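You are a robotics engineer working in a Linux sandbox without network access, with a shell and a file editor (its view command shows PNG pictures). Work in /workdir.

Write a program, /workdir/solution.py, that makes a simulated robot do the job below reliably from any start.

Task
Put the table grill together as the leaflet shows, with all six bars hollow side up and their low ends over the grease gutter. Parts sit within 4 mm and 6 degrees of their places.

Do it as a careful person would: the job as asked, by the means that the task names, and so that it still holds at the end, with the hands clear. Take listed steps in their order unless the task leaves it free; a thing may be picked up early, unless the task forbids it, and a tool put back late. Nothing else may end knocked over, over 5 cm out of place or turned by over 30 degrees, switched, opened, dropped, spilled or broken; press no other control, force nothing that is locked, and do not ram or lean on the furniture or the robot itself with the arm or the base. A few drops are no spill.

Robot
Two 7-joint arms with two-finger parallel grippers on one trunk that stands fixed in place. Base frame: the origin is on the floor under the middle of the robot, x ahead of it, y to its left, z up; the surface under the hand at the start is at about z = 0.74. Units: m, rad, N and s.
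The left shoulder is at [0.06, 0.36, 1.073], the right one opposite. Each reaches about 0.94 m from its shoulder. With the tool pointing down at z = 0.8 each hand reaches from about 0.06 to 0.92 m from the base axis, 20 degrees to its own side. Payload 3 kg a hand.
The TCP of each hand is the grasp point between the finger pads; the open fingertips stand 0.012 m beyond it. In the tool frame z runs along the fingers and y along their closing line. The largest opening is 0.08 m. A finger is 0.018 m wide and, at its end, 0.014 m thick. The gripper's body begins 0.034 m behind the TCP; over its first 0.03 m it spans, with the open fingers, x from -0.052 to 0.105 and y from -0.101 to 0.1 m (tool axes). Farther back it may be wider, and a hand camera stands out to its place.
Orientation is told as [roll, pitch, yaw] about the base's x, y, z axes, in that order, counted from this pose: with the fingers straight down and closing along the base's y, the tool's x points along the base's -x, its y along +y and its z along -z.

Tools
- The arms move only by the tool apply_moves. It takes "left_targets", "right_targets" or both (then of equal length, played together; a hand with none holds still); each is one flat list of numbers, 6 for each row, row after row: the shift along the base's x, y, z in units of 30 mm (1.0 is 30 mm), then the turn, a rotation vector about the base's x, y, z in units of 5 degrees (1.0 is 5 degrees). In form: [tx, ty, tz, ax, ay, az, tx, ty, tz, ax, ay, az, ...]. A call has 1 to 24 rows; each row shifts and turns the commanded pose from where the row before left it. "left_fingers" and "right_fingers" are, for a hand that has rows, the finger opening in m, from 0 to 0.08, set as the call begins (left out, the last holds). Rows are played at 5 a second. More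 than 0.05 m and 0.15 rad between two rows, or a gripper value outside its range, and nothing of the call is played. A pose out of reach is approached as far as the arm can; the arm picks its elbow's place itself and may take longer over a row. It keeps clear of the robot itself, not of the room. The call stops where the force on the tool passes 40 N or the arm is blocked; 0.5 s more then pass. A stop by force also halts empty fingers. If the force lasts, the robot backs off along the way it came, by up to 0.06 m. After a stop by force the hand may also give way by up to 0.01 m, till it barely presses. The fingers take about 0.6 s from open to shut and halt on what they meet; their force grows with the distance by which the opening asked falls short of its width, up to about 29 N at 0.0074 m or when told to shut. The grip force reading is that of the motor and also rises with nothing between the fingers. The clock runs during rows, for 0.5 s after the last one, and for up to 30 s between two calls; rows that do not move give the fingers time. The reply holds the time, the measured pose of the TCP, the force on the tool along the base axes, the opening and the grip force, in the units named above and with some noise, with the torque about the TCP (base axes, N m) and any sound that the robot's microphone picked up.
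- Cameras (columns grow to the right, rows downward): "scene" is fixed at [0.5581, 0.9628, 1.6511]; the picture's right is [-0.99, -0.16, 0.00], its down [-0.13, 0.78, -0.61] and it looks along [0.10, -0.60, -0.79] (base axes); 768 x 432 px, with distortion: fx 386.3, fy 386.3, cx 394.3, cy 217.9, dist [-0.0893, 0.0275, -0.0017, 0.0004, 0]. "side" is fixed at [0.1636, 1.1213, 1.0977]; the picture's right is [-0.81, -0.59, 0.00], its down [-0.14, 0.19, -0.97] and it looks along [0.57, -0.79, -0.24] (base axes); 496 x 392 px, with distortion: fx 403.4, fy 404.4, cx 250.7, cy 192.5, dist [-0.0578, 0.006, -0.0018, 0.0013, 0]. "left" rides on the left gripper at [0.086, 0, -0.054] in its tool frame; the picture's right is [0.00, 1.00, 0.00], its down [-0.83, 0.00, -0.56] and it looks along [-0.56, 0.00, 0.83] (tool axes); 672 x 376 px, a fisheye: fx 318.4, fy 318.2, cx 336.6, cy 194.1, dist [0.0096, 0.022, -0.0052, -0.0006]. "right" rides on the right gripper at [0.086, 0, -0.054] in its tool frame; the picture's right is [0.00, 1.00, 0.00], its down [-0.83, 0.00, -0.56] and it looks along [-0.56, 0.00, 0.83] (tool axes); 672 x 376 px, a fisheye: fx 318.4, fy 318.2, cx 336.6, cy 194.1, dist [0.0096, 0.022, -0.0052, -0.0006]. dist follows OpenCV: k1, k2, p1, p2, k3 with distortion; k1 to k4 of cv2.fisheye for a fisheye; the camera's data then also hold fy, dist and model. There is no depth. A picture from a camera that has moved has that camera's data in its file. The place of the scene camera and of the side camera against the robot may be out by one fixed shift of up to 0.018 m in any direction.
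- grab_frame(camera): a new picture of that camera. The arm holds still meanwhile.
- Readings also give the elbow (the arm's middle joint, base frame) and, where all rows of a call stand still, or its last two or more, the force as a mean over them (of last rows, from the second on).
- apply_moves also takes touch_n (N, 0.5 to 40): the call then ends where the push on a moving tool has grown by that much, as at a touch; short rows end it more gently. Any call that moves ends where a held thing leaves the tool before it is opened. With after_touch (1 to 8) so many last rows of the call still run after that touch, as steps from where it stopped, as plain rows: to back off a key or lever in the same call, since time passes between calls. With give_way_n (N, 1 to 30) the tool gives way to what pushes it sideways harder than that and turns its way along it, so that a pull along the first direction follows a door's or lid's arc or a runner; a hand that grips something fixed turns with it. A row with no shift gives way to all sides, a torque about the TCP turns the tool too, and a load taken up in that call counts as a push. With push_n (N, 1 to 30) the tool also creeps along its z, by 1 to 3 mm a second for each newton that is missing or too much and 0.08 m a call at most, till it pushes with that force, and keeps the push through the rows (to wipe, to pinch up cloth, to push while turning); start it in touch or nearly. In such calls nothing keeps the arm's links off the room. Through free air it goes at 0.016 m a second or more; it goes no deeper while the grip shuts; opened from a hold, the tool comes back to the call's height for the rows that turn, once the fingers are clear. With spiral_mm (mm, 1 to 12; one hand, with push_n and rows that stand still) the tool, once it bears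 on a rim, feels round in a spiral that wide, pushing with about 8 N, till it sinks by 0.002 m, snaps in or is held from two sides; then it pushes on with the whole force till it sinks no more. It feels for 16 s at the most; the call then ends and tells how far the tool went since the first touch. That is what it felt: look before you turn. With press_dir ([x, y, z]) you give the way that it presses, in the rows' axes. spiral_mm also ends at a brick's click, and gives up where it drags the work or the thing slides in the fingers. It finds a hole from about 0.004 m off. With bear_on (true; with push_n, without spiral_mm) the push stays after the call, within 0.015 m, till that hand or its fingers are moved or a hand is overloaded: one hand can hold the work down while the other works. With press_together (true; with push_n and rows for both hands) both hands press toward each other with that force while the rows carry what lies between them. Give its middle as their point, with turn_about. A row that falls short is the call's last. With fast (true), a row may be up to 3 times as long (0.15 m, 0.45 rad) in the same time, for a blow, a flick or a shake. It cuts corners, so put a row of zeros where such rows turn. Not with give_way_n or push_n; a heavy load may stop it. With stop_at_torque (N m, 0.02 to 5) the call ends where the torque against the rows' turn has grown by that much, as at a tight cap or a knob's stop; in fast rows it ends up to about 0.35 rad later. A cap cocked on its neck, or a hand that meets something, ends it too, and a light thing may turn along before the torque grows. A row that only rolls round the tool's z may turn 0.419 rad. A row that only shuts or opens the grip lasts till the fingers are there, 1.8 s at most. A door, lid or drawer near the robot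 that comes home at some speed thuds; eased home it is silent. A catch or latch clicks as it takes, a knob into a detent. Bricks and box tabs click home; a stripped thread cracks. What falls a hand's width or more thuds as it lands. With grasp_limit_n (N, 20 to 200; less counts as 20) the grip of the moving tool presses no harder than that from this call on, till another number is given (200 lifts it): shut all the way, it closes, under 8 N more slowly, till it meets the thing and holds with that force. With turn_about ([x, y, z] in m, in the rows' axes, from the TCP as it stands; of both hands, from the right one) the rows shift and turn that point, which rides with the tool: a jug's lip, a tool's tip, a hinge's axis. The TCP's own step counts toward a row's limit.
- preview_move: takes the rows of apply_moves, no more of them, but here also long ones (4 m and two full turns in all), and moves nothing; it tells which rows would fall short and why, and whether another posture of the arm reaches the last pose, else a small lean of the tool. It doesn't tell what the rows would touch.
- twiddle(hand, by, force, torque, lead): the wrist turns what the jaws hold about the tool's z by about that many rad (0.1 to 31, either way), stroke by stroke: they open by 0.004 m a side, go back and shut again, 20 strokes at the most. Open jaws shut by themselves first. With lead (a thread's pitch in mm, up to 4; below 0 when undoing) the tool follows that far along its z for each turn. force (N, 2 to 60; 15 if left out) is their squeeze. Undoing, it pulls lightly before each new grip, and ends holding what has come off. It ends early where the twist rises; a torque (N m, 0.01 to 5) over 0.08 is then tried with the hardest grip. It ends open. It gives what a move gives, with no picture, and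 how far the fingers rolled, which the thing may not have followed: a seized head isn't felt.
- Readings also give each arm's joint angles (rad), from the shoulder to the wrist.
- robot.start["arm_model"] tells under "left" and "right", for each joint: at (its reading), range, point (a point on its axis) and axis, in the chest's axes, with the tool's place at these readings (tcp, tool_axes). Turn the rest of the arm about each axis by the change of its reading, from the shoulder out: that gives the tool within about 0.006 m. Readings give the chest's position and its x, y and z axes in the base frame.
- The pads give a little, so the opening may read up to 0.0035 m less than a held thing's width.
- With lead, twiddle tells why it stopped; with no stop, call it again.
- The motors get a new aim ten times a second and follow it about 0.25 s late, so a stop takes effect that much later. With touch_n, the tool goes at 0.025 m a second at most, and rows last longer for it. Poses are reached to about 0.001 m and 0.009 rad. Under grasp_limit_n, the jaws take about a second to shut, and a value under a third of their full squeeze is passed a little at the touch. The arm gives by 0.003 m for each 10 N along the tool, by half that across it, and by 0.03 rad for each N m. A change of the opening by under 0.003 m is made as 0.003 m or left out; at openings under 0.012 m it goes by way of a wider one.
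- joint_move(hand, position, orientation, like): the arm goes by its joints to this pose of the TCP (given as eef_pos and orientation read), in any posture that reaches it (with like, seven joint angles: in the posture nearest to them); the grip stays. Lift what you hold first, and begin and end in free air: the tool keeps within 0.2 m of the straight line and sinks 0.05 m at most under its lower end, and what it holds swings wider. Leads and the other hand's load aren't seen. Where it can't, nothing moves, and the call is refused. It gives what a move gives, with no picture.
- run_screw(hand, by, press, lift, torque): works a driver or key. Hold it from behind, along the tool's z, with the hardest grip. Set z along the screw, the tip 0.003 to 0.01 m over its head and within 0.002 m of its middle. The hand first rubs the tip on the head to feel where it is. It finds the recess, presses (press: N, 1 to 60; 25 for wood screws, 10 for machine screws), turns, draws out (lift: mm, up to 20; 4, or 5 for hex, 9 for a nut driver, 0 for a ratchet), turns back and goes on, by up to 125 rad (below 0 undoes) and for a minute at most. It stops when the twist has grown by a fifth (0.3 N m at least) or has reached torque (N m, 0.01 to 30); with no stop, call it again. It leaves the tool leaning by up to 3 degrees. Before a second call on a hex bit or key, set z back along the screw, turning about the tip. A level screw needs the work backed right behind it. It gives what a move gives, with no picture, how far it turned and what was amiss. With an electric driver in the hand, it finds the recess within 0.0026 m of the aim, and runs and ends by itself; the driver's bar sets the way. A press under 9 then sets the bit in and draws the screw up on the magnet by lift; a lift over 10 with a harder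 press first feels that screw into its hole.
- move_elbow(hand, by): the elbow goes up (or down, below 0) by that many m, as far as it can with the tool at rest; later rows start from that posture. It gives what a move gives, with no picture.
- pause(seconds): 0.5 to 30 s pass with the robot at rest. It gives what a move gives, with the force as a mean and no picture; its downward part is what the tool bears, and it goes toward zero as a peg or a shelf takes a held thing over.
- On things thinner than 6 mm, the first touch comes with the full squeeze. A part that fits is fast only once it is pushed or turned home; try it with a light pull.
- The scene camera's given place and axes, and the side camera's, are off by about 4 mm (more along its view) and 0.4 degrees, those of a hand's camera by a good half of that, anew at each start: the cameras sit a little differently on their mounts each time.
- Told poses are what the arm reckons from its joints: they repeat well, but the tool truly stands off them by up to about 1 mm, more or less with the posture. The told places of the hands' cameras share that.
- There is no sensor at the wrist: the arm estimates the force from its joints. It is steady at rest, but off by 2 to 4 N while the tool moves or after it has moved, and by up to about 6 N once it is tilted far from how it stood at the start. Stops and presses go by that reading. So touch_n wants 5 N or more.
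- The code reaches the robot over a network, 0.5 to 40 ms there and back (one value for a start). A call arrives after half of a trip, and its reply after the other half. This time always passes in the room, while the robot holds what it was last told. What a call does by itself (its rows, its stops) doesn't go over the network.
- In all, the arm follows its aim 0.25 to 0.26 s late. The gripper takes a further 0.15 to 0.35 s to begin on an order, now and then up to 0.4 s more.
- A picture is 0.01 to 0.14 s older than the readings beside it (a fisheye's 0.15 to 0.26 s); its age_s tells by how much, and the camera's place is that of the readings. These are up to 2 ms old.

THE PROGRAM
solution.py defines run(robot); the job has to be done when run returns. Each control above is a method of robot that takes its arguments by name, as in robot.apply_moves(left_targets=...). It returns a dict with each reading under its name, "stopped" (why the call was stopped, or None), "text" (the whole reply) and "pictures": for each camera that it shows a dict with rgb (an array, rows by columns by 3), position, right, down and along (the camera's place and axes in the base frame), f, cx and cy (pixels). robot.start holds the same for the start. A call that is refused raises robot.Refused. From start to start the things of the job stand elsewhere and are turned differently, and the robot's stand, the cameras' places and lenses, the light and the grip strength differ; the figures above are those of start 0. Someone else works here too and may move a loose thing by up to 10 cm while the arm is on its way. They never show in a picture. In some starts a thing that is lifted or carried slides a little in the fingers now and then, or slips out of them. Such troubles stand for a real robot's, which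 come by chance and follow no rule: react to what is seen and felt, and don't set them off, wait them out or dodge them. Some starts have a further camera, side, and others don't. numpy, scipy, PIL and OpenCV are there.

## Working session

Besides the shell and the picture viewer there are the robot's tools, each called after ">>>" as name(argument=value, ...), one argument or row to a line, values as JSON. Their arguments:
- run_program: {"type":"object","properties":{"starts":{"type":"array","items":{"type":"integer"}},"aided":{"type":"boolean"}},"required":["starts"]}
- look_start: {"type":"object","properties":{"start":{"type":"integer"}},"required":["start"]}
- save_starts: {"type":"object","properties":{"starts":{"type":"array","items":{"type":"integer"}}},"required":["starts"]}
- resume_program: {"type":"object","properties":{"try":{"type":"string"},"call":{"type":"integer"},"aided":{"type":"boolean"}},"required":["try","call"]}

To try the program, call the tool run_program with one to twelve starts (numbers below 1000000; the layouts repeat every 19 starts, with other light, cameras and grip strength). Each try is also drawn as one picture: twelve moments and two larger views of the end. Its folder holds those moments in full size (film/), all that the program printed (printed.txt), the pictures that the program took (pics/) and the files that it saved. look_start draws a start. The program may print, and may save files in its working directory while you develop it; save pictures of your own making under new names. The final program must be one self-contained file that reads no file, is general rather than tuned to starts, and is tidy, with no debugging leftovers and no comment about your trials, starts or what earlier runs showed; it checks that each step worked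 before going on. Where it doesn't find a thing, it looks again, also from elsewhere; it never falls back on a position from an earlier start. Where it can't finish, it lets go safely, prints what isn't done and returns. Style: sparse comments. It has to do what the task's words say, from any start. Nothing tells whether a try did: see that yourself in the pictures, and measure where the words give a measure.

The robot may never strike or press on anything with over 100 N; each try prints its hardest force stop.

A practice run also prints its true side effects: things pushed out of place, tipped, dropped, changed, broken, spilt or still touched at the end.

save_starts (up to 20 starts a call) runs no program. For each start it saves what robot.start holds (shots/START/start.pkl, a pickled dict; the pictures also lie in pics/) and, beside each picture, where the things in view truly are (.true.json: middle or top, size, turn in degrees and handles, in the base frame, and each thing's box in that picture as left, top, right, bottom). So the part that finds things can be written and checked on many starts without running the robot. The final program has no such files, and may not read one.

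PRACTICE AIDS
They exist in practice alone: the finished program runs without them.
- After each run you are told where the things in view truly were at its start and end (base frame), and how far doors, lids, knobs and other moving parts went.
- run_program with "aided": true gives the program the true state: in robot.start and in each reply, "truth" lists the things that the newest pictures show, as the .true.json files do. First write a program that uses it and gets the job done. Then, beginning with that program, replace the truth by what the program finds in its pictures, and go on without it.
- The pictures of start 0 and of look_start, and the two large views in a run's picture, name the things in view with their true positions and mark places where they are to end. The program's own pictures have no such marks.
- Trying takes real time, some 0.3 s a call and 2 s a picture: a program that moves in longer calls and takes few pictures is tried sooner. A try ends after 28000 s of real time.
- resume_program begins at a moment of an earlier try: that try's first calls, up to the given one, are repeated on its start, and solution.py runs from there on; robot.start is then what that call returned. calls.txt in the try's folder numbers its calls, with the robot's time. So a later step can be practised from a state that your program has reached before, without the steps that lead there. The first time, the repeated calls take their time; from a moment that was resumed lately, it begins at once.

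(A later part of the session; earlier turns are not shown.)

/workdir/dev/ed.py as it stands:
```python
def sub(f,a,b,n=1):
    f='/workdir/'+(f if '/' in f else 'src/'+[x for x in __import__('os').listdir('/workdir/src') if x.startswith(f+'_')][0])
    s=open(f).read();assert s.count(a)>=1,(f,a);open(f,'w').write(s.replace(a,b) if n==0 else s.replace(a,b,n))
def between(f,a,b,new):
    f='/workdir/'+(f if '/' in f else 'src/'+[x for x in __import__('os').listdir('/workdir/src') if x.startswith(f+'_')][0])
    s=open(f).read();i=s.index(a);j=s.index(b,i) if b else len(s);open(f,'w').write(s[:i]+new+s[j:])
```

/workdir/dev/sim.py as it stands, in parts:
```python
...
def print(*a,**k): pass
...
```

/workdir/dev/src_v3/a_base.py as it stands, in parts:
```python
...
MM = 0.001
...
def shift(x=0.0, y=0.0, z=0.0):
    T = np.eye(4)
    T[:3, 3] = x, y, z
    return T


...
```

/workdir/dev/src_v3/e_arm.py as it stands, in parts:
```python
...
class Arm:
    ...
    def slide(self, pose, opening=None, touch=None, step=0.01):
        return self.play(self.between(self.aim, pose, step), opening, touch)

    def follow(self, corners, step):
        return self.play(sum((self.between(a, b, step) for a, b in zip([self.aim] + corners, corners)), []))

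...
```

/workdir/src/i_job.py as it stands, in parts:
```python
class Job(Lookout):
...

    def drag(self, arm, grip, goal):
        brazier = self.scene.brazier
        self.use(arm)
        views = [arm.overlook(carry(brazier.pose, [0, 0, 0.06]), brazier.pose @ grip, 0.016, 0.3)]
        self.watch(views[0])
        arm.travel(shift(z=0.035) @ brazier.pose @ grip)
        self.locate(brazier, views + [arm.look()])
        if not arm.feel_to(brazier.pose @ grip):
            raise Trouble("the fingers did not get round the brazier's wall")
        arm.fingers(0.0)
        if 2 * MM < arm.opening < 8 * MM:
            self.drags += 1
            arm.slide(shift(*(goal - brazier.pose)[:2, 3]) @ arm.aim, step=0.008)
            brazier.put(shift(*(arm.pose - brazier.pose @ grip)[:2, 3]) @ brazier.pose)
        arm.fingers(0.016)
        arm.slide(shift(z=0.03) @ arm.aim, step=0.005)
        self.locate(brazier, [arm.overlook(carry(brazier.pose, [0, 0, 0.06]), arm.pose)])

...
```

```bash
cd /workdir && grep -n -B10 -A5 "stopped.*limit at 40" runs/044*185*/trace.txt | cut -c1-220 | head -60; echo; grep -h -A9 "^drag" runs/0[34]*/trace.txt | grep -E "^drag|None miss.* w [2-7]\.[0-9]$|stopped" | cut -c1-150 | head -120
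```

```text
172-     fit gutter+ v [18] d [-0.2 -0.4  0.1] [-0.  -0.   0.1] sup 0.80 n 186 m 1.52
173-arrange  call 47 t 130 cpu 26 q [0.2 0.3 0.1 2.  0.1 1.1 0.3] [-0.  -0.4 -0.4  2.5 -0.2  1.  -0.3]
174-drag left [  0. -81.  57.] [  0. 180.   0.] [759.1 153.  740.2] [ -0.   -0.  -95.1] call 47 t 132 cpu 28 q [0.2 0.3 0.1 2.  0.1 1.1 0.3] [-0.  -0.4 -0.4  2.5 -0.2  1.  -0.3]
175-       play 48 left ok None miss [0.6 0.5 0.5] [-0.1 -0.1 -0.2] F [-0.5  0.8 -1.6] w 15.9
176-     fit brazier+ v [19] d [-0.2 -0.1  0.1] [ 0.  -0.   0.1] sup 0.89 n 283 m 1.77
177-     fit gutter+ v [19] d [ 0.2 -1.  -0.1] [ 0.   0.  -0.8] sup 0.88 n 130 m 1.86
178-       play 51 left ok 7.0 miss [-0.2  0.8  0.6] [ 0.3 -0.  -0.1] F [-1.7  0.3  0.5] w 15.9
179-     fit brazier+ v [20] d [-0.2  0.2  0.8] [ 0. -0.  0.] sup 0.94 n 103 m 1.92
180-       play 53 left ok 7.0 miss [-0.3  0.3 -0.2] [-0.2 -0.1  0. ] F [-1.1  0.8  0.7] w 15.9
181-       play 54 left ok None miss [-0.2 -0.  -0.3] [-0.  -0.1  0.1] F [-1.6  0.8  0.7] w 4.0
182:       stopped 55 stopped in row 3 (left hand): the force on the tool passed its limit at 40 N (the readings are from after the stop); the commanded pose is now the measured one
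183-       play 55 left STOP None miss [ 12.6 -75.7   0.7] [ 0.1 -0.1 -0.1] F [-0.1  1.3 -0.2] w 4.0
184-       play 56 left ok None miss [ 0.5 -1.3 -0.1] [0. 0. 0.] F [-1.   0.5 -0.4] w 16.1
185-     fit brazier+ v [21] d [-0.4 -0.1  0.2] [0.  0.  0.1] sup 0.91 n 294 m 1.83
186-arrange  call 59 t 149 cpu 28 q [ 0.2  0.4  0.3  1.6 -0.4  1.2 -1.1] [-0.  -0.4 -0.4  2.5 -0.2  1.  -0.3]
187-drag left [  0. -81.  57.] [  0. 180.   0.] [764.9 172.4 740.2] [  0.   -0.  -94.8] call 59 t 151 cpu 30 q [ 0.2  0.4  0.3  1.6 -0.4  1.2 -1.1] [-0.  -0.4 -0.4  2.5 -0.2  1.  -0.3]

drag left [ 35. -81.  57.] [  0. 180.   0.] [767.5 151.9 739.7] [ -0.    0.  -88.7] call 47 t 196 cpu 31 q [-0.1 -0.4 -0.4  2.5 -0.2  1.  -0.4] [ 0.8 
       play 56 left ok None miss [ 0.1  0.1 -0. ] [-0.1 -0.1  0.1] F [-0.1 -0.9 -1.2] w 4.0
       play 57 left ok None miss [1.9 0.4 2.5] [-0.2 -0.2 -0.4] F [ 0.4  3.2 -0.4] w 4.0
drag left [-35. -81.  57.] [  0. 180.   0.] [678.8  52.3 738.9] [ -0.   0. -92.] call 45 t 190 cpu 31 q [-0.1 -0.4 -0.4  2.5 -0.2  1.  -0.4] [ 0.1  0.
       play 53 left ok None miss [-0.  -0.2  0.1] [ 0.  -0.1  0. ] F [-3.1  1.  -0.2] w 4.1
       play 55 left ok None miss [1.4 1.3 3.2] [-0.   0.  -0.6] F [ 3.2 -0.5 -2.5] w 4.1
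drag left [ 35. -81.  57.] [  0. 180.   0.] [747.  151.3 740.4] [ -0.    0.  -88.7] call 44 t 184 cpu 31 q [-0.2  0.5 -0.3  2.2 -0.7  0.3 -1.4] [-0.  
       play 51 left ok None miss [-0.2  0.  -0.5] [0.  0.  0.2] F [-0.1  0.6  2.9] w 4.0
       play 52 left ok None miss [2.7 0.7 3. ] [-0.1  0.   0.2] F [4.1 2.6 0.1] w 4.0
drag left [  0. -81.  57.] [  0.  178.7  21.9] [736.8 120.9 741.2] [ -0.    0.  -92.8] call 44 t 188 cpu 30 q [-0.3  0.7  0.1  1.9 -0.2  0.6 -1.6] [-0
       play 51 left ok None miss [ 0.6 -0.3  0.3] [ 0.6  0.  -0. ] F [-0.6  3.7 -0.1] w 7.8
       play 53 left ok None miss [-1.1  1.8  0.6] [ 0.2 -0.2 -0.1] F [ 5.8 -0.6  0.1] w 7.8
drag left [-35. -81.  57.] [  0. 180.   0.] [720.4 159.2 739.6] [ 0.   0.  -0.5] call 25 t 157 cpu 29 q [ 0.1  0.6 -0.1  1.5  0.1  1.3 -0. ] [ 0.3 -0.
       play 32 left ok None miss [ 0.2 -0.3  0.2] [-0.1 -0.1  0.1] F [-1.6  0.7  1.1] w 4.0
drag left [  0. -81.  57.] [  0. 180.   0.] [710.9  61.6 739.5] [ -0.   -0.  -85.1] call 44 t 190 cpu 30 q [-0.   0.5  0.   2.2 -0.1  0.4 -1.5] [-0.1 
       play 51 left ok None miss [-0.5  0.2  0.4] [-0.  -0.1  0.1] F [-2.1 -1.4  0.8] w 3.8
       play 52 left ok None miss [1.7 0.3 3.7] [-0.  -0.1 -0. ] F [ 3.4  0.6 -2.5] w 3.8
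drag left [ 0. 81. 72.] [180.   0.   0.] [686.7 205.5 741.2] [-0.  -0.  80.5] call 55 t 218 cpu 37 q [-0.9  0.7  0.4  1.9 -0.4  0.6 -1.9] [ 0.  -0.5 -
       play 62 left ok None miss [-0.3 -0.1 -0.3] [0.  0.1 0.1] F [-1.2  0.5  0.1] w 4.1
       play 63 left ok None miss [ 1.9 -0.2  3. ] [ 0.   0.2 -0.6] F [ 4.1 -0.6 -0.3] w 4.1
drag left [-35. -81.  57.] [  0. 180.   0.] [780.9 246.5 740.3] [ -0.    0.  -92.8] call 26 t 154 cpu 26 q [-0.3 -0.4 -0.2  2.5 -0.1  1.  -0.4] [ 0.4 
       play 34 left ok None miss [-0.1  0.  -0.1] [ 0.   0.1 -0. ] F [0.5 0.9 0.5] w 4.1
       play 35 left ok None miss [-0.5 -0.6  2.2] [0.  0.1 0. ] F [ 2.6 -1.8  0.3] w 4.1
drag left [  0. -81.  57.] [  0. 180.   0.] [756.5  83.1 740.5] [ -0.   -0.  -87.4] call 25 t 152 cpu 26 q [0.3 0.3 0.1 2.  0.1 1.1 0.3] [ 0.  -0.5 -0
       play 32 left ok None miss [ 0.2 -0.1  0.1] [-0. -0.  0.] F [-1.3  0.7 -1.2] w 4.0
       play 33 left ok None miss [1.8 1.9 1. ] [-0.  -0.  -0.4] F [ 5.5  2.4 -1.8] w 4.0
drag right [116.   0.  90.] [127.3 127.3   0. ] [669.  149.5 740.7] [  -0.    -0.  -178.7] call 25 t 157 cpu 28 q [ 0.1  0.5 -0.1  1.7  0.1  1.3  0. ]
       play 33 right ok None miss [ 0.5 -0.   0.1] [ 0.  -0.1  0.1] F [-0.6  1.3  0.3] w 4.0
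       play 34 right ok None miss [ 2.2 -0.8  4.6] [0.  0.3 0.6] F [ 0.7 -2.3 -0.2] w 4.0
drag left [ -0.2 -59.1  94.3] [ -0.9 180.   -0. ] [676.2 216.9 739.2] [  0.    0.  -86.3] call 115 t 225 cpu 43 q [ 0.4  0.6 -0.2  1.4  0.2  1.4  0.1]
       play 122 left ok None miss [ 0.3 -0.8 -0.4] [ 0.  -0.1  0.6] F [-3.8  1.8  2.2] w 6.0
       play 123 left ok None miss [ 0.5  3.6 -0.1] [-0.3 -0.2 -0.3] F [7.6 1.2 1.4] w 6.0
drag left [  0. -81.  57.] [  0. 180.   0.] [756.3  83.2 739.8] [ -0.   -0.  -87.4] call 25 t 70 cpu 22 q [0.3 0.3 0.1 2.  0.1 1.1 0.3] [ 0.  -0.5 -0.
       play 32 left ok None miss [-0.   0.  -0.4] [-0.   0.   0.2] F [-0.2 -1.1 -1.5] w 4.0
       play 33 left ok None miss [2.4 2.  1.2] [-0.   0.1 -0.4] F [ 7.1  1.3 -1.4] w 4.0
drag left [  0. -81.  57.] [  0. 180.   0.] [628.5 254.9 741.4] [  0.   -0.  -87.2] call 44 t 193 cpu 30 q [ 0.5  0.8  0.3  1.6 -0.3  0.8 -0.6] [ 0.  
       play 51 left ok None miss [0.1 0.1 0.1] [-0.1  0.1  0. ] F [-0.1  0.3  1.4] w 3.8
       play 53 left ok None miss [-0.9  1.5  2.7] [-0.   0.1  0.3] F [ 3.  -0.1 -1.9] w 4.0
drag right [  0. -81.  57.] [180.   0.   0.] [687.2  51.8 739.9] [ -0.    0.  -92.3] call 45 t 193 cpu 31 q [-0.  -0.4 -0.4  2.5 -0.2  1.  -0.3] [ 0.7
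drag right [  0. -81.  57.] [180.   0.   0.] [670.2  25.9 739.7] [ -0.    0.  -92.4] call 58 t 218 cpu 38 q [0.4 1.  0.1 0.8 0.1 1.6 0.4] [-0.2 -0.4 -
       play 66 right ok None miss [ 0.5  0.  -0.5] [-0.2 -0.1  0.1] F [ 1.3 -1.2  1.7] w 3.9
       play 67 right ok None miss [ 1.6 -2.4  0.7] [-0.  -0.1  0.2] F [ 5.6 -0.8 -0.4] w 3.9
drag left [ 35. -81.  57.] [  0. 180.   0.] [690.5  28.5 739.9] [   0.    -0.  -101.7] call 44 t 191 cpu 30 q [-0.1  0.4  0.1  2.4 -0.2  0.4 -1.4] [-0
       play 51 left ok None miss [-0.  -0.2 -0.6] [-0.1 -0.1 -0. ] F [-2.6 -3.3  1.9] w 4.0
       play 52 left ok None miss [ 3.3 -1.2  4.4] [ 0.   0.1 -0.5] F [1.2 1.8 0. ] w 4.0
drag left [-35. -81.  57.] [180.   0.   0.] [673.5 133.2 740.2] [   0.    -0.  -174.5] call 45 t 190 cpu 32 q [-0.1 -0.4 -0.4  2.5 -0.2  1.  -0.4] [ 0
drag left [-35. -81.  57.] [  0. 180.   0.] [725.7 205.1 739.7] [ -0.    0.  -92.9] call 26 t 138 cpu 25 q [-0.2 -0.4 -0.2  2.5 -0.1  1.  -0.4] [0.5 0
       play 34 left ok None miss [ 0.  -0.1 -0.2] [ 0. -0.  0.] F [-0.7 -0.3  0.2] w 4.0
       play 35 left ok None miss [-2.2  0.7  2.1] [ 0.  -0.1  0.7] F [ 4.3 -5.8 -0.1] w 4.0
drag left [  0. -81.  57.] [  0. 180.   0.] [649.  147.3 741.2] [ -0.  -0. -92.] call 49 t 197 cpu 32 q [-0.1 -0.4 -0.4  2.5 -0.2  1.  -0.4] [0.3 0.4 
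       play 57 left ok None miss [-0.3 -0.1  0.4] [0. 0. 0.] F [ 0.5  0.8 -0.2] w 3.9
       play 58 left ok None miss [ 0.9 -1.   3.1] [ 0.   0.  -0.6] F [ 4.1  3.8 -2.9] w 3.9
drag left [-35. -81.  57.] [  0. 180.   0.] [681.5  49.3 738.8] [ -0.    0.  -92.4] call 45 t 194 cpu 31 q [-0.  -0.4 -0.5  2.5 -0.2  1.1 -0.3] [ 0.1 
       play 53 left ok None miss [-0.1 -0.  -0.3] [-0.  -0.1  0.1] F [ 0.3 -1.1  0.1] w 4.0
       play 55 left ok None miss [-0.1  0.3  2.6] [-0.  -0.1 -0.7] F [ 4.6 -0.8 -1.2] w 4.0
drag left [  0. -81.  57.] [  0. 180.   0.] [626.2 170.9 740.3] [ -0.    0.  -88.7] call 44 t 190 cpu 30 q [-0.2  0.5 -0.3  2.2 -0.7  0.3 -1.4] [-0.1 
       play 51 left ok None miss [ 0.1  0.  -0.3] [-0.1 -0.1  0.2] F [0.3 1.4 1.2] w 3.9
       play 53 left ok None miss [ 0.7 -0.2  1.9] [-0.  -0.1 -0.3] F [ 3.8  2.3 -1.4] w 3.9
drag left [  0. -81.  57.] [  0.  178.7  21.9] [738. 122. 742.] [ -0.   -0.  -92.9] call 45 t 193 cpu 29 q [-0.3  0.7  0.1  1.9 -0.1  0.6 -1.7] [-0.  
       play 52 left ok None miss [-0.3 -0.4  0.4] [ 1.2  0.  -0.1] F [ 4.4 -0.5  0.2] w 7.8
drag left [-35. -81.  57.] [  0. 180.   0.] [720.9 158.8 740.2] [-0.  -0.  -0.3] call 25 t 155 cpu 29 q [ 0.1  0.6 -0.   1.5  0.   1.3  0. ] [ 0.1 -0.
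       play 32 left ok None miss [ 0.  -0.2 -0.2] [ 0.  -0.1 -0.2] F [-0.3  0.7  0.7] w 3.9
drag left [  0. -81.  57.] [  0. 180.   0.] [627.1 169.4 740.6] [ -0.    0.  -88.6] call 44 t 99 cpu 23 q [-0.2  0.5 -0.2  2.2 -0.7  0.3 -1.4] [ 0.  -
       play 51 left ok None miss [0.4 0.1 0. ] [ 0.1 -0.2  0.1] F [ 1.1 -0.7  1.2] w 4.0
       play 53 left ok None miss [1.  0.  3.1] [-0.   0.   0.1] F [ 1.5 -0.3 -2.4] w 4.0
drag left [  0. -81.  57.] [  0.  178.7  21.9] [757.4  83.  739.7] [ -0.   -0.  -92.8] call 61 t 128 cpu 28 q [ 0.6  0.7 -0.7  1.5  0.4  1.4 -0.2] [-0
       play 68 left ok None miss [-0.1 -0.3  0.3] [ 0.9 -0.   0. ] F [ 2.9 -1.1 -0.6] w 7.6
       play 69 left ok None miss [1.6 1.7 1. ] [ 0.5  0.  -0.1] F [ 8.1  2.1 -1.4] w 7.6
drag left [  0. -81.  57.] [  0. 180.   0.] [755.3  83.8 739.8] [ -0.    0.  -87.4] call 25 t 60 cpu 19 q [0.3 0.3 0.1 2.  0.1 1.2 0.3] [ 0.1 -0.5 -0.
       play 32 left ok None miss [-0.  -0.  -0.5] [ 0.1 -0.1 -0.1] F [-1.6  1.2  0.8] w 4.2
       play 33 left ok None miss [1.9 1.1 2.9] [ 0.1  0.  -0.4] F [2.  3.  1.5] w 4.2
drag left [  0. -81.  57.] [  0. 180.   0.] [755.3  82.6 739.8] [ -0.    0.  -87.6] call 25 t 63 cpu 18 q [0.2 0.3 0.1 2.  0.1 1.1 0.3] [-0.1 -0.4 -0.
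       play 32 left ok None miss [-0.2 -0.2  0.1] [ 0.   0.1 -0.1] F [-2.  -0.3  0.6] w 3.8
       play 33 left ok None miss [2.2 0.5 2.5] [ 0.   0.1 -0.5] F [ 6.8  2.7 -3.3] w 3.8
drag right [  0. -81.  57.] [180.   0.   0.] [687.8  49.8 740.6] [ -0.    0.  -92.3] call 48 t 151 cpu 31 q [-0.   0.4  0.1  2.3 -0.1  0.4 -1.4] [-0.1
       play 56 right ok None miss [-0.3 -0.   0.1] [-0. -0.  0.] F [-3.   1.2  0.1] w 4.0
       play 57 right ok None miss [ 2.2 -1.8  1.7] [ 0.1 -0.1  0.2] F [ 5.3 -2.6  0.4] w 4.0
drag left [ 35. -81.  57.] [  0. 180.   0.] [690.2  28.8 740. ] [   0.     0.  -101.8] call 48 t 152 cpu 30 q [-0.5  0.4  0.4  2.4 -0.5  0.4 -1.1] [-0
       play 55 left ok None miss [-0.   0.1 -0.6] [-0.  -0.1 -0. ] F [0.6 1.  2.3] w 4.1
       play 56 left ok None miss [3.  0.6 3.4] [-0.  -0.  -0.2] F [ 2.2  2.3 -0.1] w 4.1
drag left [-35. -81.  57.] [180.   0.   0.] [674.2 131.9 740.2] [   0.    -0.  -174.6] call 62 t 172 cpu 37 q [ 0.3  0.9  0.4  1.5 -0.2  0.7 -0.9] [-0
drag left [  0. -81.  57.] [  0. 180.   0.] [626.4 169.8 740. ] [ -0.    0.  -88.7] call 48 t 152 cpu 30 q [-0.2  0.5 -0.3  2.2 -0.7  0.3 -1.4] [ 0.  
       play 55 left ok None miss [-0.3  0.1 -0.2] [0.  0.1 0.1] F [-2.  -2.2  0.4] w 4.0
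       play 57 left ok None miss [1.1 0.4 2.6] [-0.  0. -0.] F [ 0.7 -0.6 -2. ] w 4.0
drag left [  0. -81.  57.] [  0.  178.7  21.9] [738.1 143.8 740.8] [ -0.   -0.  -92.8] call 49 t 145 cpu 28 q [ 0.3  0.7 -0.4  1.9  0.5  0.6 -2. ] [-0
       play 56 left ok None miss [ 0.  -0.7  0.2] [ 1.1 -0.   0.1] F [ 3.9 -1.8 -2. ] w 7.6
       play 58 left ok None miss [1.2 1.1 0.5] [ 0.7 -0.   0.1] F [ 6.3 -1.3 -2. ] w 7.6
drag left [  0. -81.  57.] [  0. 180.   0.] [755.8  83.  740.3] [ -0.    0.  -87.6] call 29 t 64 cpu 24 q [0.2 0.3 0.1 2.  0.1 1.1 0.3] [-0.1 -0.4 -0.
       play 36 left ok None miss [ 0.5 -0.1 -0.1] [ 0.   0.1 -0.1] F [-0.9  0.3  0.7] w 3.8
       play 37 left ok None miss [1.1 0.5 2.6] [ 0.   0.1 -0.2] F [ 4.3  0.7 -0.6] w 3.8
drag left [-35. -81.  57.] [  0. 180.   0.] [752.2  15.9 739.3] [ -0.    0.  -92.4] call 29 t 99 cpu 24 q [0.4 0.7 0.1 1.3 0.  1.4 0.5] [-0.1 -0.4 -0.
       play 36 left ok None miss [-0.4  0.3  0.2] [-0.   0.1  0. ] F [ 2.   1.4 -0.6] w 3.8
       play 37 left ok None miss [1.3 0.8 3.6] [ 0.1  0.2 -0.6] F [5.1 2.5 0.3] w 3.8
drag left [  0. -81.  57.] [  0. 180.   0.] [750.4 169.7 739.8] [ -0.    0.  -88.7] call 35 t 101 cpu 23 q [0.2 0.4 0.2 1.8 0.  1.2 0.3] [-0.1 -0.4 -0
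       play 42 left ok None miss [-0.2  0.1  0.2] [ 0.1 -0.3  0.1] F [ 0.8 -1.2  0.3] w 4.1
       play 43 left ok None miss [0.7 1.4 1.7] [ 0.1  0.2 -0.2] F [3.8 1.4 1.1] w 4.1
drag left [-35. -81.  57.] [  0. 180.   0.] [791.7 150.5 739.9] [ -0.   -0.  -88.5] call 69 t 156 cpu 32 q [0.2 0.3 0.1 1.9 0.1 1.2 0.3] [-0.1 -0.4 -0
       play 76 left ok None miss [-0.2 -0.   0.7] [0.1 0.  0.1] F [0.8 0.2 1.1] w 4.1
       stopped 77 stopped in row 3 (left hand): the force on the tool passed its limit at 40 N (the readings are from after the stop); the commanded p
       play 77 left STOP None miss [ 18.8 -33.2   0.6] [0.2 0.1 0. ] F [ 2.2 -1.8  1.2] w 4.1
drag left [  0. -81.  57.] [  0. 180.   0.] [638.1 188.6 739.4] [ -0.   -0.  -88.5] call 100 t 215 cpu 39 q [-0.3  1.  -0.   1.3 -0.4  0.8 -1.6] [-0.1
       play 107 left ok None miss [ 0.1  0.1 -0.4] [ 0.  -0.1  0. ] F [-0.3 -0.1  0.8] w 4.1
       play 108 left ok None miss [0.5 0.  1.6] [ 0.1 -0.2  0.4] F [ 1.6 -0.6 -1.4] w 4.1
drag left [ 0. 81. 72.] [180.   0.   0.] [771.3 229.9 739.6] [ 0.   0.  80.3] call 29 t 98 cpu 23 q [ 0.2  0.4 -0.   1.7  0.1  1.2  0.2] [-0.  -0.4 -0
       play 36 left ok None miss [ 0.3 -0.1 -0.6] [ 0.1 -0.2  0. ] F [ 0.2 -0.6 -0.5] w 4.0
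drag left [ 0. 81. 72.] [180.   0.   0.] [692.1 230.1 739.7] [ 0.  -0.  80.2] call 84 t 194 cpu 36 q [-0.5  0.9 -0.2  1.5  0.2  0.8 -0.8] [ 0.3 -0.6 -
       play 91 left ok None miss [ 0.1 -0.  -0.1] [-0.   0.1  0.1] F [ 1.8  1.1 -0.3] w 4.0
       play 92 left ok None miss [ 0.1 -0.5  2.6] [-0.   0.1 -0.2] F [ 3.7 -0.8 -2.2] w 4.0
drag left [  0. -81.  57.] [  0. 180.   0.] [679.  171.9 740.4] [ -0.    0.  -95.2] call 29 t 99 cpu 23 q [0.2 0.3 0.1 2.  0.1 1.1 0.3] [-0.  -0.4 -0.
       play 36 left ok None miss [ 0.1  0.  -0.5] [-0.1 -0.   0.1] F [0.  0.1 0. ] w 4.0
       play 37 left ok None miss [1.  0.5 2.6] [ 0.1  0.  -0.1] F [5.3 0.  0.6] w 4.0
drag left [  0. -81.  57.] [  0. 180.   0.] [759.1 153.  740.2] [ -0.   -0.  -95.1] call 47 t 132 cpu 28 q [0.2 0.3 0.1 2.  0.1 1.1 0.3] [-0.  -0.4 -0
       play 54 left ok None miss [-0.2 -0.  -0.3] [-0.  -0.1  0.1] F [-1.6  0.8  0.7] w 4.0
       stopped 55 stopped in row 3 (left hand): the force on the tool passed its limit at 40 N (the readings are from after the stop); the commanded p
       play 55 left STOP None miss [ 12.6 -75.7   0.7] [ 0.1 -0.1 -0.1] F [-0.1  1.3 -0.2] w 4.0
drag left [  0. -81.  57.] [  0. 180.   0.] [764.9 172.4 740.2] [  0.   -0.  -94.8] call 59 t 151 cpu 30 q [ 0.2  0.4  0.3  1.6 -0.4  1.2 -1.1] [-0.  
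drag left [-116.    0.   90.] [ 127.3 -127.3   -0. ] [771.2 191.2 740.9] [ -0.    0.  -94.9] call 70 t 173 cpu 37 q [0.3 1.  0.1 0.8 0.  1.6 0.3] [-0.
       play 77 left ok None miss [0.2 0.1 0.7] [ 0.  -0.   0.1] F [-0.2  2.5  1.6] w 4.0
       play 78 left ok None miss [ 1.5 -2.1  5.5] [0.1 0.3 0.5] F [-2.2 -3.9 -2.1] w 4.0
drag left [  0. -81.  57.] [  0. 180.   0.] [773.1 233.4 740.4] [ -0.    0.  -87.3] call 29 t 85 cpu 23 q [0.2 0.4 0.  1.8 0.1 1.2 0.2] [-0.  -0.4 -0.
```

```bash
cd /workdir && cat runs/045_start177/printed.txt; sed -n 70,82p runs/044_start177/calls.txt | cut -c1-400
```

```text
0 0.004 F0 [ 1. -0.  0.] -0.04 [(True, [6.0, 1.0, 1.0]), (True, [6.0, 0.0, -0.0])] 0.0 [(True, [-7.0, -1.0, -0.0]), (True, [-5.0, -1.0, 0.0])]
0 0.008 F0 [-6. -1.  0.] -0.04 [(True, [5.0, -0.0, 1.0]), (True, [4.0, -0.0, -2.0])] 0.0 [(True, [-4.0, -0.0, -1.0]), (True, [-4.0, -0.0, -4.0])]
0.003 0.004 F0 [  0.   1. -14.] -0.04 [(True, [-2.0, -1.0, -14.0]), (True, [1.0, -0.0, -14.0])] 0.0 [(True, [-4.0, -1.0, -13.0]), (True, [-4.0, -1.0, -12.0])]
0.003 0.008 F0 [ -4.  -1. -12.] -0.04 [(True, [2.0, 1.0, -14.0]), (True, [1.0, -1.0, -13.0])] 0.0 [(True, [-4.0, -0.0, -13.0]), (True, [-2.0, 0.0, -13.0])]
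0.006 0.008 F0 [  2.   0. -14.] -0.04 [(True, [2.0, -0.0, -14.0]), (True, [2.0, -0.0, -13.0])] 0.0 [(True, [-2.0, 1.0, -12.0]), (True, [-3.0, -1.0, -12.0])]
70 168.6 s apply_moves
71 168.6 s grab_frame
72 170.8 s apply_moves
73 175.2 s apply_moves
74 175.2 s grab_frame
75 177.7 s apply_moves
76 179.4 s apply_moves
77 180.5 s apply_moves
78 182.2 s apply_moves
79 184.6 s apply_moves
80 187.3 s apply_moves
81 187.3 s grab_frame
82 193.5 s apply_moves
```

```bash
cd /workdir && cat > solution.py <<'E'
import numpy as np
def run(robot):
    def go(d,n,tag,**k):
        rows=[list(np.array(d)/0.03/n)+[0,0,0]]*n+[[0]*6]*2
        r=robot.apply_moves(left_targets=np.ravel(rows).tolist(),**k)
        print(tag,r['stopped'] and r['stopped'][:70],np.round(np.array(r['left_eef_pos'])*1000,1),r['left_contact_force'],r['left_wrist_torque'],r['left_gripper_width'])
    print(np.round(np.array(robot.start['left_eef_pos'])*1000,1))
    go([0.04,-0.02,0],6,'same')
    go([0.004,-0.002,0],2,'small')
    go([0.004,-0.002,0],2,'small')
    go([0.004,-0.002,0],2,'small')
    go([0.02,-0.01,0],3,'again')
    go([-0.05,0.025,0],8,'back')
    go([0,0,0],2,'open',left_fingers=0.016)
    go([0,0,0],2,'shut',left_fingers=0.0)
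    go([0.04,-0.02,0],6,'same')
E
```

```text
(no output)
```

>>> resume_program(
  try="044_start177",
  call=76,
  aided=true,
)

```text
start 177: the program ran to its end; ended at 193 s after 9 calls; force stops 2, the hardest at 40 N; side effects: grill box is still touched; picture: runs/046_start177/film.png
truly, at the start (base frame, m): table brazier middle [0.789, 0.171, 0.789], turned -89.0 degrees; coal pan middle [0.681, 0.626, 0.754], turned -92.0 degrees; grease gutter middle [0.622, 0.167, 0.75], turned -78.0 degrees; notched rail middle [0.708, 0.441, 0.771], turned 5.0 degrees; notched rail middle [0.712, 0.391, 0.771], turned 5.0 degrees; grill bar middle [0.665, -0.055, 0.769], turned -78.0 degrees; grill bar middle [0.673, -0.095, 0.769], turned -78.0 degrees; grill bar middle [0.682, -0.134, 0.769], turned -78.0 degrees; grill bar middle [0.69, -0.173, 0.769], turned -78.0 degrees; grill bar middle [0.698, -0.212, 0.769], turned -78.0 degrees; grill bar middle [0.707, -0.251, 0.769], turned -78.0 degrees; notched block middle [0.686, -0.153, 0.754], turned -78.0 degrees; slotted block middle [0.71, 0.416, 0.752], turned -85.0 degrees
truly, at the end (base frame, m): table brazier middle [0.745, 0.168, 0.789], turned -88.0 degrees; coal pan middle [0.681, 0.626, 0.754], turned -92.0 degrees; grease gutter middle [0.582, 0.158, 0.75], turned -77.0 degrees; notched rail middle [0.708, 0.441, 0.771], turned 5.0 degrees; notched rail middle [0.712, 0.391, 0.771], turned 5.0 degrees; grill bar middle [0.665, -0.055, 0.769], turned -78.0 degrees; grill bar middle [0.673, -0.095, 0.769], turned -78.0 degrees; grill bar middle [0.682, -0.134, 0.769], turned -78.0 degrees; grill bar middle [0.69, -0.173, 0.769], turned -78.0 degrees; grill bar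 middle [0.698, -0.212, 0.769], turned -78.0 degrees; grill bar middle [0.707, -0.251, 0.769], turned -78.0 degrees; slotted block middle [0.71, 0.416, 0.752], turned -85.0 degrees; notched block middle [0.686, -0.153, 0.754], turned -78.0 degrees; leaflet middle [1.033, 0.074, 0.873], turned -95.0 degrees
[669.9 203.8 796.6]
same stopped in row 3 (left hand): the force on the tool passed its limit a [676.3 200.8 796.3] [2.2, -1.8, 1.2] [-0.05, -0.06, -0.43] 0.0041
small None [677.7 200.3 796.4] [-6.2, 1.5, 3.9] [-0.22, -0.13, -0.5] 0.0041
small None [682.  198.6 796.4] [-7.7, 1.7, 2.8] [-0.14, -0.18, -0.41] 0.0041
small None [686.1 196.8 796.4] [-6.8, 1.9, 2.5] [0.02, -0.23, -0.24] 0.0041
again stopped in row 3 (left hand): the force on the tool passed its limit a [691.6 193.8 796.4] [-1.4, -0.1, 1.7] [-0.25, -0.16, -0.2] 0.0041
back None [642.1 217.8 795.1] [3.4, -4.0, 0.4] [0.21, -0.2, -0.32] 0.0041
open None [641.8 218.8 796.3] [0.1, -0.4, 0.6] [0.05, -0.06, -0.31] 0.0159
shut None [641.9 218.8 796.3] [0.7, 0.3, 0.6] [-0.31, -0.04, -0.74] 0.0041
same None [680.2 200.5 793.3] [-5.9, 2.7, 0.8] [-0.09, -0.45, 0.02] 0.0041
```

```bash
cd /workdir && cat > solution.py <<'E'
import numpy as np
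def run(robot):
    def go(d,n,tag,**k):
        rows=[list(np.array(d)/0.03/n)+[0,0,0]]*n+[[0]*6]*2
        r=robot.apply_moves(left_targets=np.ravel(rows).tolist(),**k)
        print(tag,r['stopped'] and r['stopped'][:20],np.round(np.array(r['left_eef_pos'])*1000,1),r['left_contact_force'],r['left_wrist_torque'],r['left_gripper_width'])
        return r
    p0=np.array(robot.start['left_eef_pos'])
    for lift,n in ((0.002,6),(0.003,6),(0.001,6),(0.0,12),(0.0,20),(0.0,6)):
        print('lift',lift,'n',n)
        go([0,0,lift],1,'up')
        r=go([0.04,-0.02,0],n,'push')
        r=go(p0+[0,0,lift]-np.array(r['left_eef_pos']) if r['stopped'] else [-0.04,0.02,0],8,'back')
        go([0,0,-lift],1,'down')
        r=go([0,0,0],2,'open',left_fingers=0.016)
        go([0,0,p0[2]-r['left_eef_pos'][2]],2,'shut',left_fingers=0.0)
E
```

```text
(no output)
```

>>> resume_program(
  try="044_start177",
  call=76,
  aided=true,
)

```text
start 177: the program ran to its end; ended at 247 s after 36 calls; force stops 2, the hardest at 40 N; side effects: grill box is still touched; picture: runs/047_start177/film.png
truly, at the start (base frame, m): table brazier middle [0.789, 0.171, 0.789], turned -89.0 degrees; coal pan middle [0.681, 0.626, 0.754], turned -92.0 degrees; grease gutter middle [0.622, 0.167, 0.75], turned -78.0 degrees; notched rail middle [0.708, 0.441, 0.771], turned 5.0 degrees; notched rail middle [0.712, 0.391, 0.771], turned 5.0 degrees; grill bar middle [0.665, -0.055, 0.769], turned -78.0 degrees; grill bar middle [0.673, -0.095, 0.769], turned -78.0 degrees; grill bar middle [0.682, -0.134, 0.769], turned -78.0 degrees; grill bar middle [0.69, -0.173, 0.769], turned -78.0 degrees; grill bar middle [0.698, -0.212, 0.769], turned -78.0 degrees; grill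 bar middle [0.707, -0.251, 0.769], turned -78.0 degrees; notched block middle [0.686, -0.153, 0.754], turned -78.0 degrees; slotted block middle [0.71, 0.416, 0.752], turned -85.0 degrees
truly, at the end (base frame, m): table brazier middle [0.733, 0.169, 0.789], turned -88.0 degrees; coal pan middle [0.681, 0.626, 0.754], turned -92.0 degrees; grease gutter middle [0.582, 0.158, 0.75], turned -77.0 degrees; notched rail middle [0.708, 0.441, 0.771], turned 5.0 degrees; notched rail middle [0.712, 0.391, 0.771], turned 5.0 degrees; grill bar middle [0.665, -0.055, 0.769], turned -78.0 degrees; grill bar middle [0.673, -0.095, 0.769], turned -78.0 degrees; grill bar middle [0.682, -0.134, 0.769], turned -78.0 degrees; grill bar middle [0.69, -0.173, 0.769], turned -78.0 degrees; grill bar middle [0.698, -0.212, 0.769], turned -78.0 degrees; grill bar middle [0.707, -0.251, 0.769], turned -78.0 degrees; slotted block middle [0.71, 0.416, 0.752], turned -85.0 degrees; notched block middle [0.686, -0.153, 0.754], turned -78.0 degrees; leaflet middle [1.033, 0.074, 0.873], turned -95.0 degrees
 0.0041
open None [670.  204.1 796.9] [0.6, -1.0, 0.8] [-0.05, 0.08, -0.37] 0.0159
shut None [670.3 204.1 796.9] [2.2, -1.1, 1.1] [0.12, 0.07, -0.32] 0.0041
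lift 0.003 n 6
up None [670.3 204.1 796.9] [3.6, -1.3, -5.7] [-0.39, 0.02, -0.47] 0.0041
push None [708.1 185.9 795.8] [-4.2, 2.1, -0.5] [-0.33, -0.23, -0.14] 0.0041
back None [670.3 203.7 796. ] [1.8, -3.6, -1.7] [-0.01, 0.01, -0.42] 0.0041
down None [670.3 203.8 796. ] [-2.2, -2.4, 0.9] [-0.28, -0.06, -0.61] 0.0041
open None [669.7 204.3 796.6] [-0.1, -0.7, 1.1] [0.14, -0.09, -0.23] 0.0159
shut None [669.8 204.2 796.6] [0.6, -0.5, 1.0] [-0.13, -0.02, -0.55] 0.0041
lift 0.001 n 6
up None [669.8 204.2 796.6] [0.8, -1.1, -1.3] [0.37, -0.1, -0.43] 0.0041
push stopped in row 5 (le [690.1 195.8 796.5] [1.2, 0.0, -0.4] [-0.35, -0.2, -0.26] 0.0041
back None [670.6 203.1 796.6] [6.3, -2.7, 2.2] [0.3, 0.18, -0.16] 0.0041
down None [670.6 203.1 796.6] [7.2, -2.4, 2.1] [-0.12, 0.22, -0.32] 0.0041
open None [670.6 202.9 795.5] [1.2, -0.5, 2.0] [0.04, 0.19, -0.26] 0.0159
shut None [669.4 203.4 795.7] [4.3, -1.8, 1.3] [0.39, 0.23, -0.2] 0.0041
lift 0.0 n 12
up None [669.4 203.4 795.7] [3.9, -1.3, 1.4] [-0.25, 0.22, -0.41] 0.0041
push None [707.2 184.4 794. ] [-5.3, 1.7, -0.8] [0.22, -0.35, -0.27] 0.0041
back None [668.8 202.7 793.4] [1.0, -2.4, -1.8] [0.12, -0.69, -0.29] 0.0041
down None [668.7 202.9 793.4] [0.3, -2.7, -2.7] [-0.05, -0.25, -0.4] 0.0041
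open None [668.6 203.6 796.2] [-0.7, -0.5, 0.5] [-0.01, -0.13, -0.19] 0.0159
shut None [668.4 203.5 796.1] [0.8, -0.9, -1.7] [0.41, -0.13, -0.27] 0.0041
lift 0.0 n 20
up None [668.4 203.5 796.1] [-0.5, -0.3, -2.2] [-0.11, -0.09, -0.54] 0.0041
push None [708.5 184.  795. ] [-0.9, 1.1, 0.1] [0.14, 0.59, -0.05] 0.0041
back None [669.4 202.2 795.2] [2.0, -3.2, -0.3] [0.05, 0.21, -0.36] 0.0041
down None [669.2 202.3 795.2] [1.9, -3.6, -1.2] [-0.01, -0.09, -0.23] 0.0041
open None [669.3 202.8 794.1] [-0.2, -0.3, 1.3] [-0.08, -0.02, -0.05] 0.0159
shut None [668.  202.7 796.2] [0.5, -3.0, 0.3] [0.36, -0.12, -0.13] 0.0041
lift 0.0 n 6
up None [667.9 203.  796.2] [-0.5, -3.0, -0.8] [0.04, -0.12, -0.36] 0.0041
push None [708.3 184.9 796.1] [-3.9, 3.8, 0.4] [-0.06, -0.02, 0.03] 0.0041
back None [669.4 203.  796.3] [2.1, -1.6, -3.4] [-0.09, -0.15, -0.4] 0.0041
down None [668.9 203.4 796.4] [1.0, -2.5, -2.7] [0.23, -0.2, -0.26] 0.0041
open None [668.9 203.4 799.5] [0.2, -0.3, 0.6] [-0.34, 0.0, -0.28] 0.0159
shut None [668.7 203.5 796. ] [-0.3, 1.2, 0.5] [-0.6, 0.03, -0.65] 0.0041
```

```bash
cd /workdir && head -12 runs/047_start177/printed.txt
```

```text
lift 0.002 n 6
up None [669.9 203.8 796.6] [1.7, -0.3, -4.1] [-0.11, 0.05, -0.25] 0.0041
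push stopped in row 6 (le [695.8 192.  796.5] [0.2, -1.2, 0.6] [0.2, -0.12, -0.06] 0.0041
back None [670.4 203.1 796.6] [4.5, -1.5, 0.8] [-0.33, -0.03, -0.42] 0.0041
down None [670.4 203.1 796.6] [2.2, -2.6, 0.9] [-0.29, 0.0, -0.4] 0.0041
open None [670.  204.1 796.9] [0.6, -1.0, 0.8] [-0.05, 0.08, -0.37] 0.0159
shut None [670.3 204.1 796.9] [2.2, -1.1, 1.1] [0.12, 0.07, -0.32] 0.0041
lift 0.003 n 6
up None [670.3 204.1 796.9] [3.6, -1.3, -5.7] [-0.39, 0.02, -0.47] 0.0041
push None [708.1 185.9 795.8] [-4.2, 2.1, -0.5] [-0.33, -0.23, -0.14] 0.0041
back None [670.3 203.7 796. ] [1.8, -3.6, -1.7] [-0.01, 0.01, -0.42] 0.0041
down None [670.3 203.8 796. ] [-2.2, -2.4, 0.9] [-0.28, -0.06, -0.61] 0.0041
```

```bash
cd /workdir && cat > solution.py <<'E'
import numpy as np
def run(robot):
    def go(d,n,**k):
        rows=[list(np.array(d)/0.03/n)+[0,0,0]]*n+[[0]*6]*2
        return robot.apply_moves(left_targets=np.ravel(rows).tolist(),**k)
    p0=np.array(robot.start['left_eef_pos']);out={}
    rng=np.random.default_rng(1)
    for rep in range(7):
      a=rng.uniform(-0.7,0.7);d=0.05*np.array([np.cos(a),np.sin(a),0])
      for lift,n in ((0.004,7),(0.004,13),(0.0,13),(0.0,20),(0.0,7)):
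        if lift: go([0,0,lift],1)
        r=go(d,n);out.setdefault((lift,n),[]).append(int(bool(r['stopped'])))
        r=go((p0-np.array(r['left_eef_pos']))*[1,1,0],8)
        if lift: go([0,0,-lift],1)
        r=go([0,0,0],2,left_fingers=0.016)
        go([0,0,p0[2]-r['left_eef_pos'][2]],2)
        go([0,0,0],2,left_fingers=0.0)
    print(out)
E
```

```text
(no output)
```

>>> resume_program(
  try="044_start177",
  call=76,
  aided=true,
)

```text
start 177: the program ran to its end; ended at 588 s after 203 calls; force stops 3, the hardest at 40 N; side effects: grill box is still touched; picture: runs/048_start177/film.png
truly, at the start (base frame, m): table brazier middle [0.789, 0.171, 0.789], turned -89.0 degrees; coal pan middle [0.681, 0.626, 0.754], turned -92.0 degrees; grease gutter middle [0.622, 0.167, 0.75], turned -78.0 degrees; notched rail middle [0.708, 0.441, 0.771], turned 5.0 degrees; notched rail middle [0.712, 0.391, 0.771], turned 5.0 degrees; grill bar middle [0.665, -0.055, 0.769], turned -78.0 degrees; grill bar middle [0.673, -0.095, 0.769], turned -78.0 degrees; grill bar middle [0.682, -0.134, 0.769], turned -78.0 degrees; grill bar middle [0.69, -0.173, 0.769], turned -78.0 degrees; grill bar middle [0.698, -0.212, 0.769], turned -78.0 degrees; grill bar middle [0.707, -0.251, 0.769], turned -78.0 degrees; notched block middle [0.686, -0.153, 0.754], turned -78.0 degrees; slotted block middle [0.71, 0.416, 0.752], turned -85.0 degrees
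truly, at the end (base frame, m): table brazier middle [0.736, 0.217, 0.789], turned -89.0 degrees; coal pan middle [0.681, 0.626, 0.754], turned -92.0 degrees; grease gutter middle [0.582, 0.158, 0.75], turned -77.0 degrees; notched rail middle [0.708, 0.441, 0.771], turned 5.0 degrees; notched rail middle [0.712, 0.391, 0.771], turned 5.0 degrees; grill bar middle [0.665, -0.055, 0.769], turned -78.0 degrees; grill bar middle [0.673, -0.095, 0.769], turned -78.0 degrees; grill bar middle [0.682, -0.134, 0.769], turned -78.0 degrees; grill bar middle [0.69, -0.173, 0.769], turned -78.0 degrees; grill bar middle [0.698, -0.212, 0.769], turned -78.0 degrees; grill bar middle [0.707, -0.251, 0.769], turned -78.0 degrees; slotted block middle [0.71, 0.416, 0.752], turned -85.0 degrees; notched block middle [0.686, -0.153, 0.754], turned -78.0 degrees; leaflet middle [1.033, 0.074, 0.873], turned -95.0 degrees
{(0.004, 7): [0, 0, 0, 0, 0, 0, 0], (0.004, 13): [0, 0, 0, 0, 0, 0, 0], (0.0, 13): [0, 1, 1, 0, 0, 0, 0], (0.0, 20): [0, 0, 0, 0, 0, 0, 0], (0.0, 7): [0, 0, 0, 0, 0, 1, 0]}
```

```bash
cd /workdir && cat dev/sim.py | head -90; cat dev/grade2.py; head -3 dev/end042.txt | cut -c1-600
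```

```text
from lib import *
class Sim(Job):
    def __init__(s,n,seed,target):
        super().__init__(FakeRobot(n));s.n=n;s.rng=np.random.default_rng(seed);s.target=target;s.out=[];s.skip=s.rng.integers(0,2)*(target=='brazier')
    def survey(s):
        s.scene=truescene(s.n);s.overview=True
        for t in s.scene.things:
            if t.carrier is None: t.put(shift(*s.rng.normal(size=2)*0.001)@t.pose)
    def use(s,a): pass
    def put_back(s,p): s.out.append('BACK');p.seat,p.carrier=s.origin.seat,s.origin.carrier;p.lost=True
    def check_hold(s,a,p): pass
    def find(s,t): t.lost=False
    def inspect(s,a,p): pass
    def near(s,t):
        S=s.scene
        if t is None or t.name!=s.target: return
        if s.skip: s.skip-=1;return
        s.target=None
        O=joined([(o.shape,o.pose) for o in S.things if o is not t and o.carrier is not t and not o.held]);pts=S.whole(t).cloud[::5]
        for _ in range(200):
            a=s.rng.uniform(0,7);d=s.rng.uniform(0.05,0.1);T=shift(d*np.cos(a),d*np.sin(a))@t.pose@turn(z=s.rng.uniform(-10,10)*DEG)
            far=lambda T:min(np.linalg.norm((T[:2,3]-x.shoulder[:2])) for x in s.arms);P=carry(T,pts)
            if S.inside_edge(P)>0.01 and far(T)<max(0.80,far(t.pose)) and not (np.abs(O.in_boxes(P))<O.halves[:,None]+0.004).all(2).any():
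                s.out.append('[%s %+.0f %+.0f]'%(t.name,*(T-t.pose)[:2,3]*100));t.put(T);t.lost=True;raise Trouble('moved')
    def pick(s,arm,part,grip,goal):
        s.near(part.carrier or part)
        s.origin,s.goal,s.grip=Berth(part.seat,part.carrier),goal,grip
        arm.pose=part.pose@grip;part.carrier,part.seat=arm,inv(grip)
    def place(s,arm,part,b):
        s.near(b.carrier)
        if part.kind is not BAR_KIND: s.out.append(f'{part.name[0]}{"-" if b.place is None else b.place}{arm.name[0].upper()}')
        part.seat,part.carrier,part.place=b.seat,b.carrier,b.place
    def drag(s,arm,grip,goal):
        B=s.scene.brazier;s.near(B);s.drags+=1;s.out.append('drag%s(%.0f,%.0f)'%(arm.name[0].upper(),*(goal-B.pose)[:2,3]*100))
        B.put(shift(*s.rng.normal(size=2)*0.002)@goal@turn(z=s.rng.normal()*1.5*DEG))
    def draw_out(s,g,arm,dip,way):
        s.near(g);s.drags+=1;s.out.append('pull%s(%.0f,%.0f)'%(arm.name[0].upper(),*way[:2,3]*100));g.put(shift(*s.rng.normal(size=2)*0.003)@way@g.pose@turn(z=s.rng.normal()*1.5*DEG))
_p=print
def print(*a,**k): pass
import lib;lib.print=print
def one(target,n,seed):
    j=Sim(n,seed*100+n,target);t0=time.time()
    try: j.work();r='ok'
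    except Stuck as e: r='FAIL '+str(e)
    _p(f'{target}:{n}:{seed}',r,' '.join(j.out),'%.0fs'%(time.time()-t0),flush=True);return j
if __name__=='__main__':
    if ':' in sys.argv[1]:
        for a in sys.argv[1:]: t,n,seed=a.split(':');one(t,int(n),int(seed))
    else:
        for seed in map(int,sys.argv[2].split(',')):
            for target in sys.argv[1].split(','):
                for n in range(19): one(target,n,seed)
"""grade2.py FILE: lines 'start: brazier x y yaw | pan x y z yaw | gutter ... | rails ... | bars ...' in mm, degrees"""
import sys,numpy as np
for line in open(sys.argv[1]):
    if not line.strip(): continue
    s,rest=line.split(':');G=[np.array(g.split(),float) for g in rest.split('|')]
    b=G[0];pan,gut,rails,bars=(g.reshape(-1,4) for g in G[1:])
    # the yaw is told to 1 degree only: take the value within that rounding which the rails and bars agree with
    def errs(yaw):
        a=np.radians(yaw);R=np.array([[np.cos(a),np.sin(a)],[-np.sin(a),np.cos(a)]])
        loc=lambda t:np.r_[R@(t[:2]-b[:2])-[0,18],t[2]]
        E={'pan':[loc(pan[0])-[0,0,778]],'gut':[loc(gut[0])-[0,-99.5,808]],'rail':[loc(t)-([0,60,831] if loc(t)[1]>0 else [0,-60,823]) for t in rails]}
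        E['bar']=[v-[x,-12,846] for v,x in zip(sorted((loc(t) for t in bars),key=lambda v:v[0]),np.linspace(-90,90,6))]
        return E
    worst=lambda E:max(np.linalg.norm(e) for v in E.values() for e in v)
    E=errs(b[2]);W=[worst(errs(b[2]+d)) for d in np.linspace(-.5,.5,11)]
    yaws=np.r_[pan[:,3],gut[:,3],rails[:,3],bars[:,3]];dy=np.abs((yaws-b[2]+90)%180-90).max()
    print(s,'n',len(rails),len(bars),'worst %.1f mm (%.1f-%.1f)'%(worst(E),min(W),max(W)),'yaw %.0f'%dy,{k:round(float(max(np.linalg.norm(e) for e in v)),1) for k,v in E.items()})
304: 767 216 -84 | 785 218 778 96 | 687 207 808 96 | 845 224 831 -84 725 211 823 -84 | 767 270 846 -84 774 199 846 -84 778 163 846 -84 770 234 846 -84 763 306 846 -84 782 127 846 -84
305: 679 154 -174 | 680 136 778 -174 | 668 235 808 -173 | 687 77 831 6 674 196 823 6 | 769 160 846 -174 697 150 846 6 733 156 846 6 590 138 846 6 626 144 846 6 662 147 846 6
306: 708 199 -93 | 726 198 778 -93 | 628 204 808 87 | 786 195 831 -93 666 200 823 -93 | 714 216 846 -93 717 252 846 -93 718 288 846 -93 708 108 846 -93 710 144 846 -93 713 180 846 -93
```

```bash
cd /workdir && python3 - <<'E'
import sys;sys.path.insert(0,'dev')
from ed import *
sub('i','''            arm.slide(shift(*(goal - brazier.pose)[:2, 3]) @ arm.aim, step=0.008)
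''','''            end, eased = shift(*(goal - brazier.pose)[:2, 3]) @ arm.aim, shift(z=4 * MM)
            arm.follow([eased @ arm.aim, eased @ end, end], 0.008)
''')
sub('i','''    def drag(self, arm, grip, goal):
        brazier = self.scene.brazier
''','''    def drag(self, arm, grip, goal):
        """Slides the brazier by a pinch on its wall, taking some of its weight off the feet."""
        brazier = self.scene.brazier
''')
E
sed -n '/def drag/,/def draw_out/p' src/i_job.py
```

```text
    def drag(self, arm, grip, goal):
        """Slides the brazier by a pinch on its wall, taking some of its weight off the feet."""
        brazier = self.scene.brazier
        self.use(arm)
        views = [arm.overlook(carry(brazier.pose, [0, 0, 0.06]), brazier.pose @ grip, 0.016, 0.3)]
        self.watch(views[0])
        arm.travel(shift(z=0.035) @ brazier.pose @ grip)
        self.locate(brazier, views + [arm.look()])
        if not arm.feel_to(brazier.pose @ grip):
            raise Trouble("the fingers did not get round the brazier's wall")
        arm.fingers(0.0)
        if 2 * MM < arm.opening < 8 * MM:
            self.drags += 1
            end, eased = shift(*(goal - brazier.pose)[:2, 3]) @ arm.aim, shift(z=4 * MM)
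            arm.follow([eased @ arm.aim, eased @ end, end], 0.008)
            brazier.put(shift(*(arm.pose - brazier.pose @ grip)[:2, 3]) @ brazier.pose)
        arm.fingers(0.016)
        arm.slide(shift(z=0.03) @ arm.aim, step=0.005)
        self.locate(brazier, [arm.overlook(carry(brazier.pose, [0, 0, 0.06]), arm.pose)])

    def draw_out(self, gutter, arm, dip, way):
```

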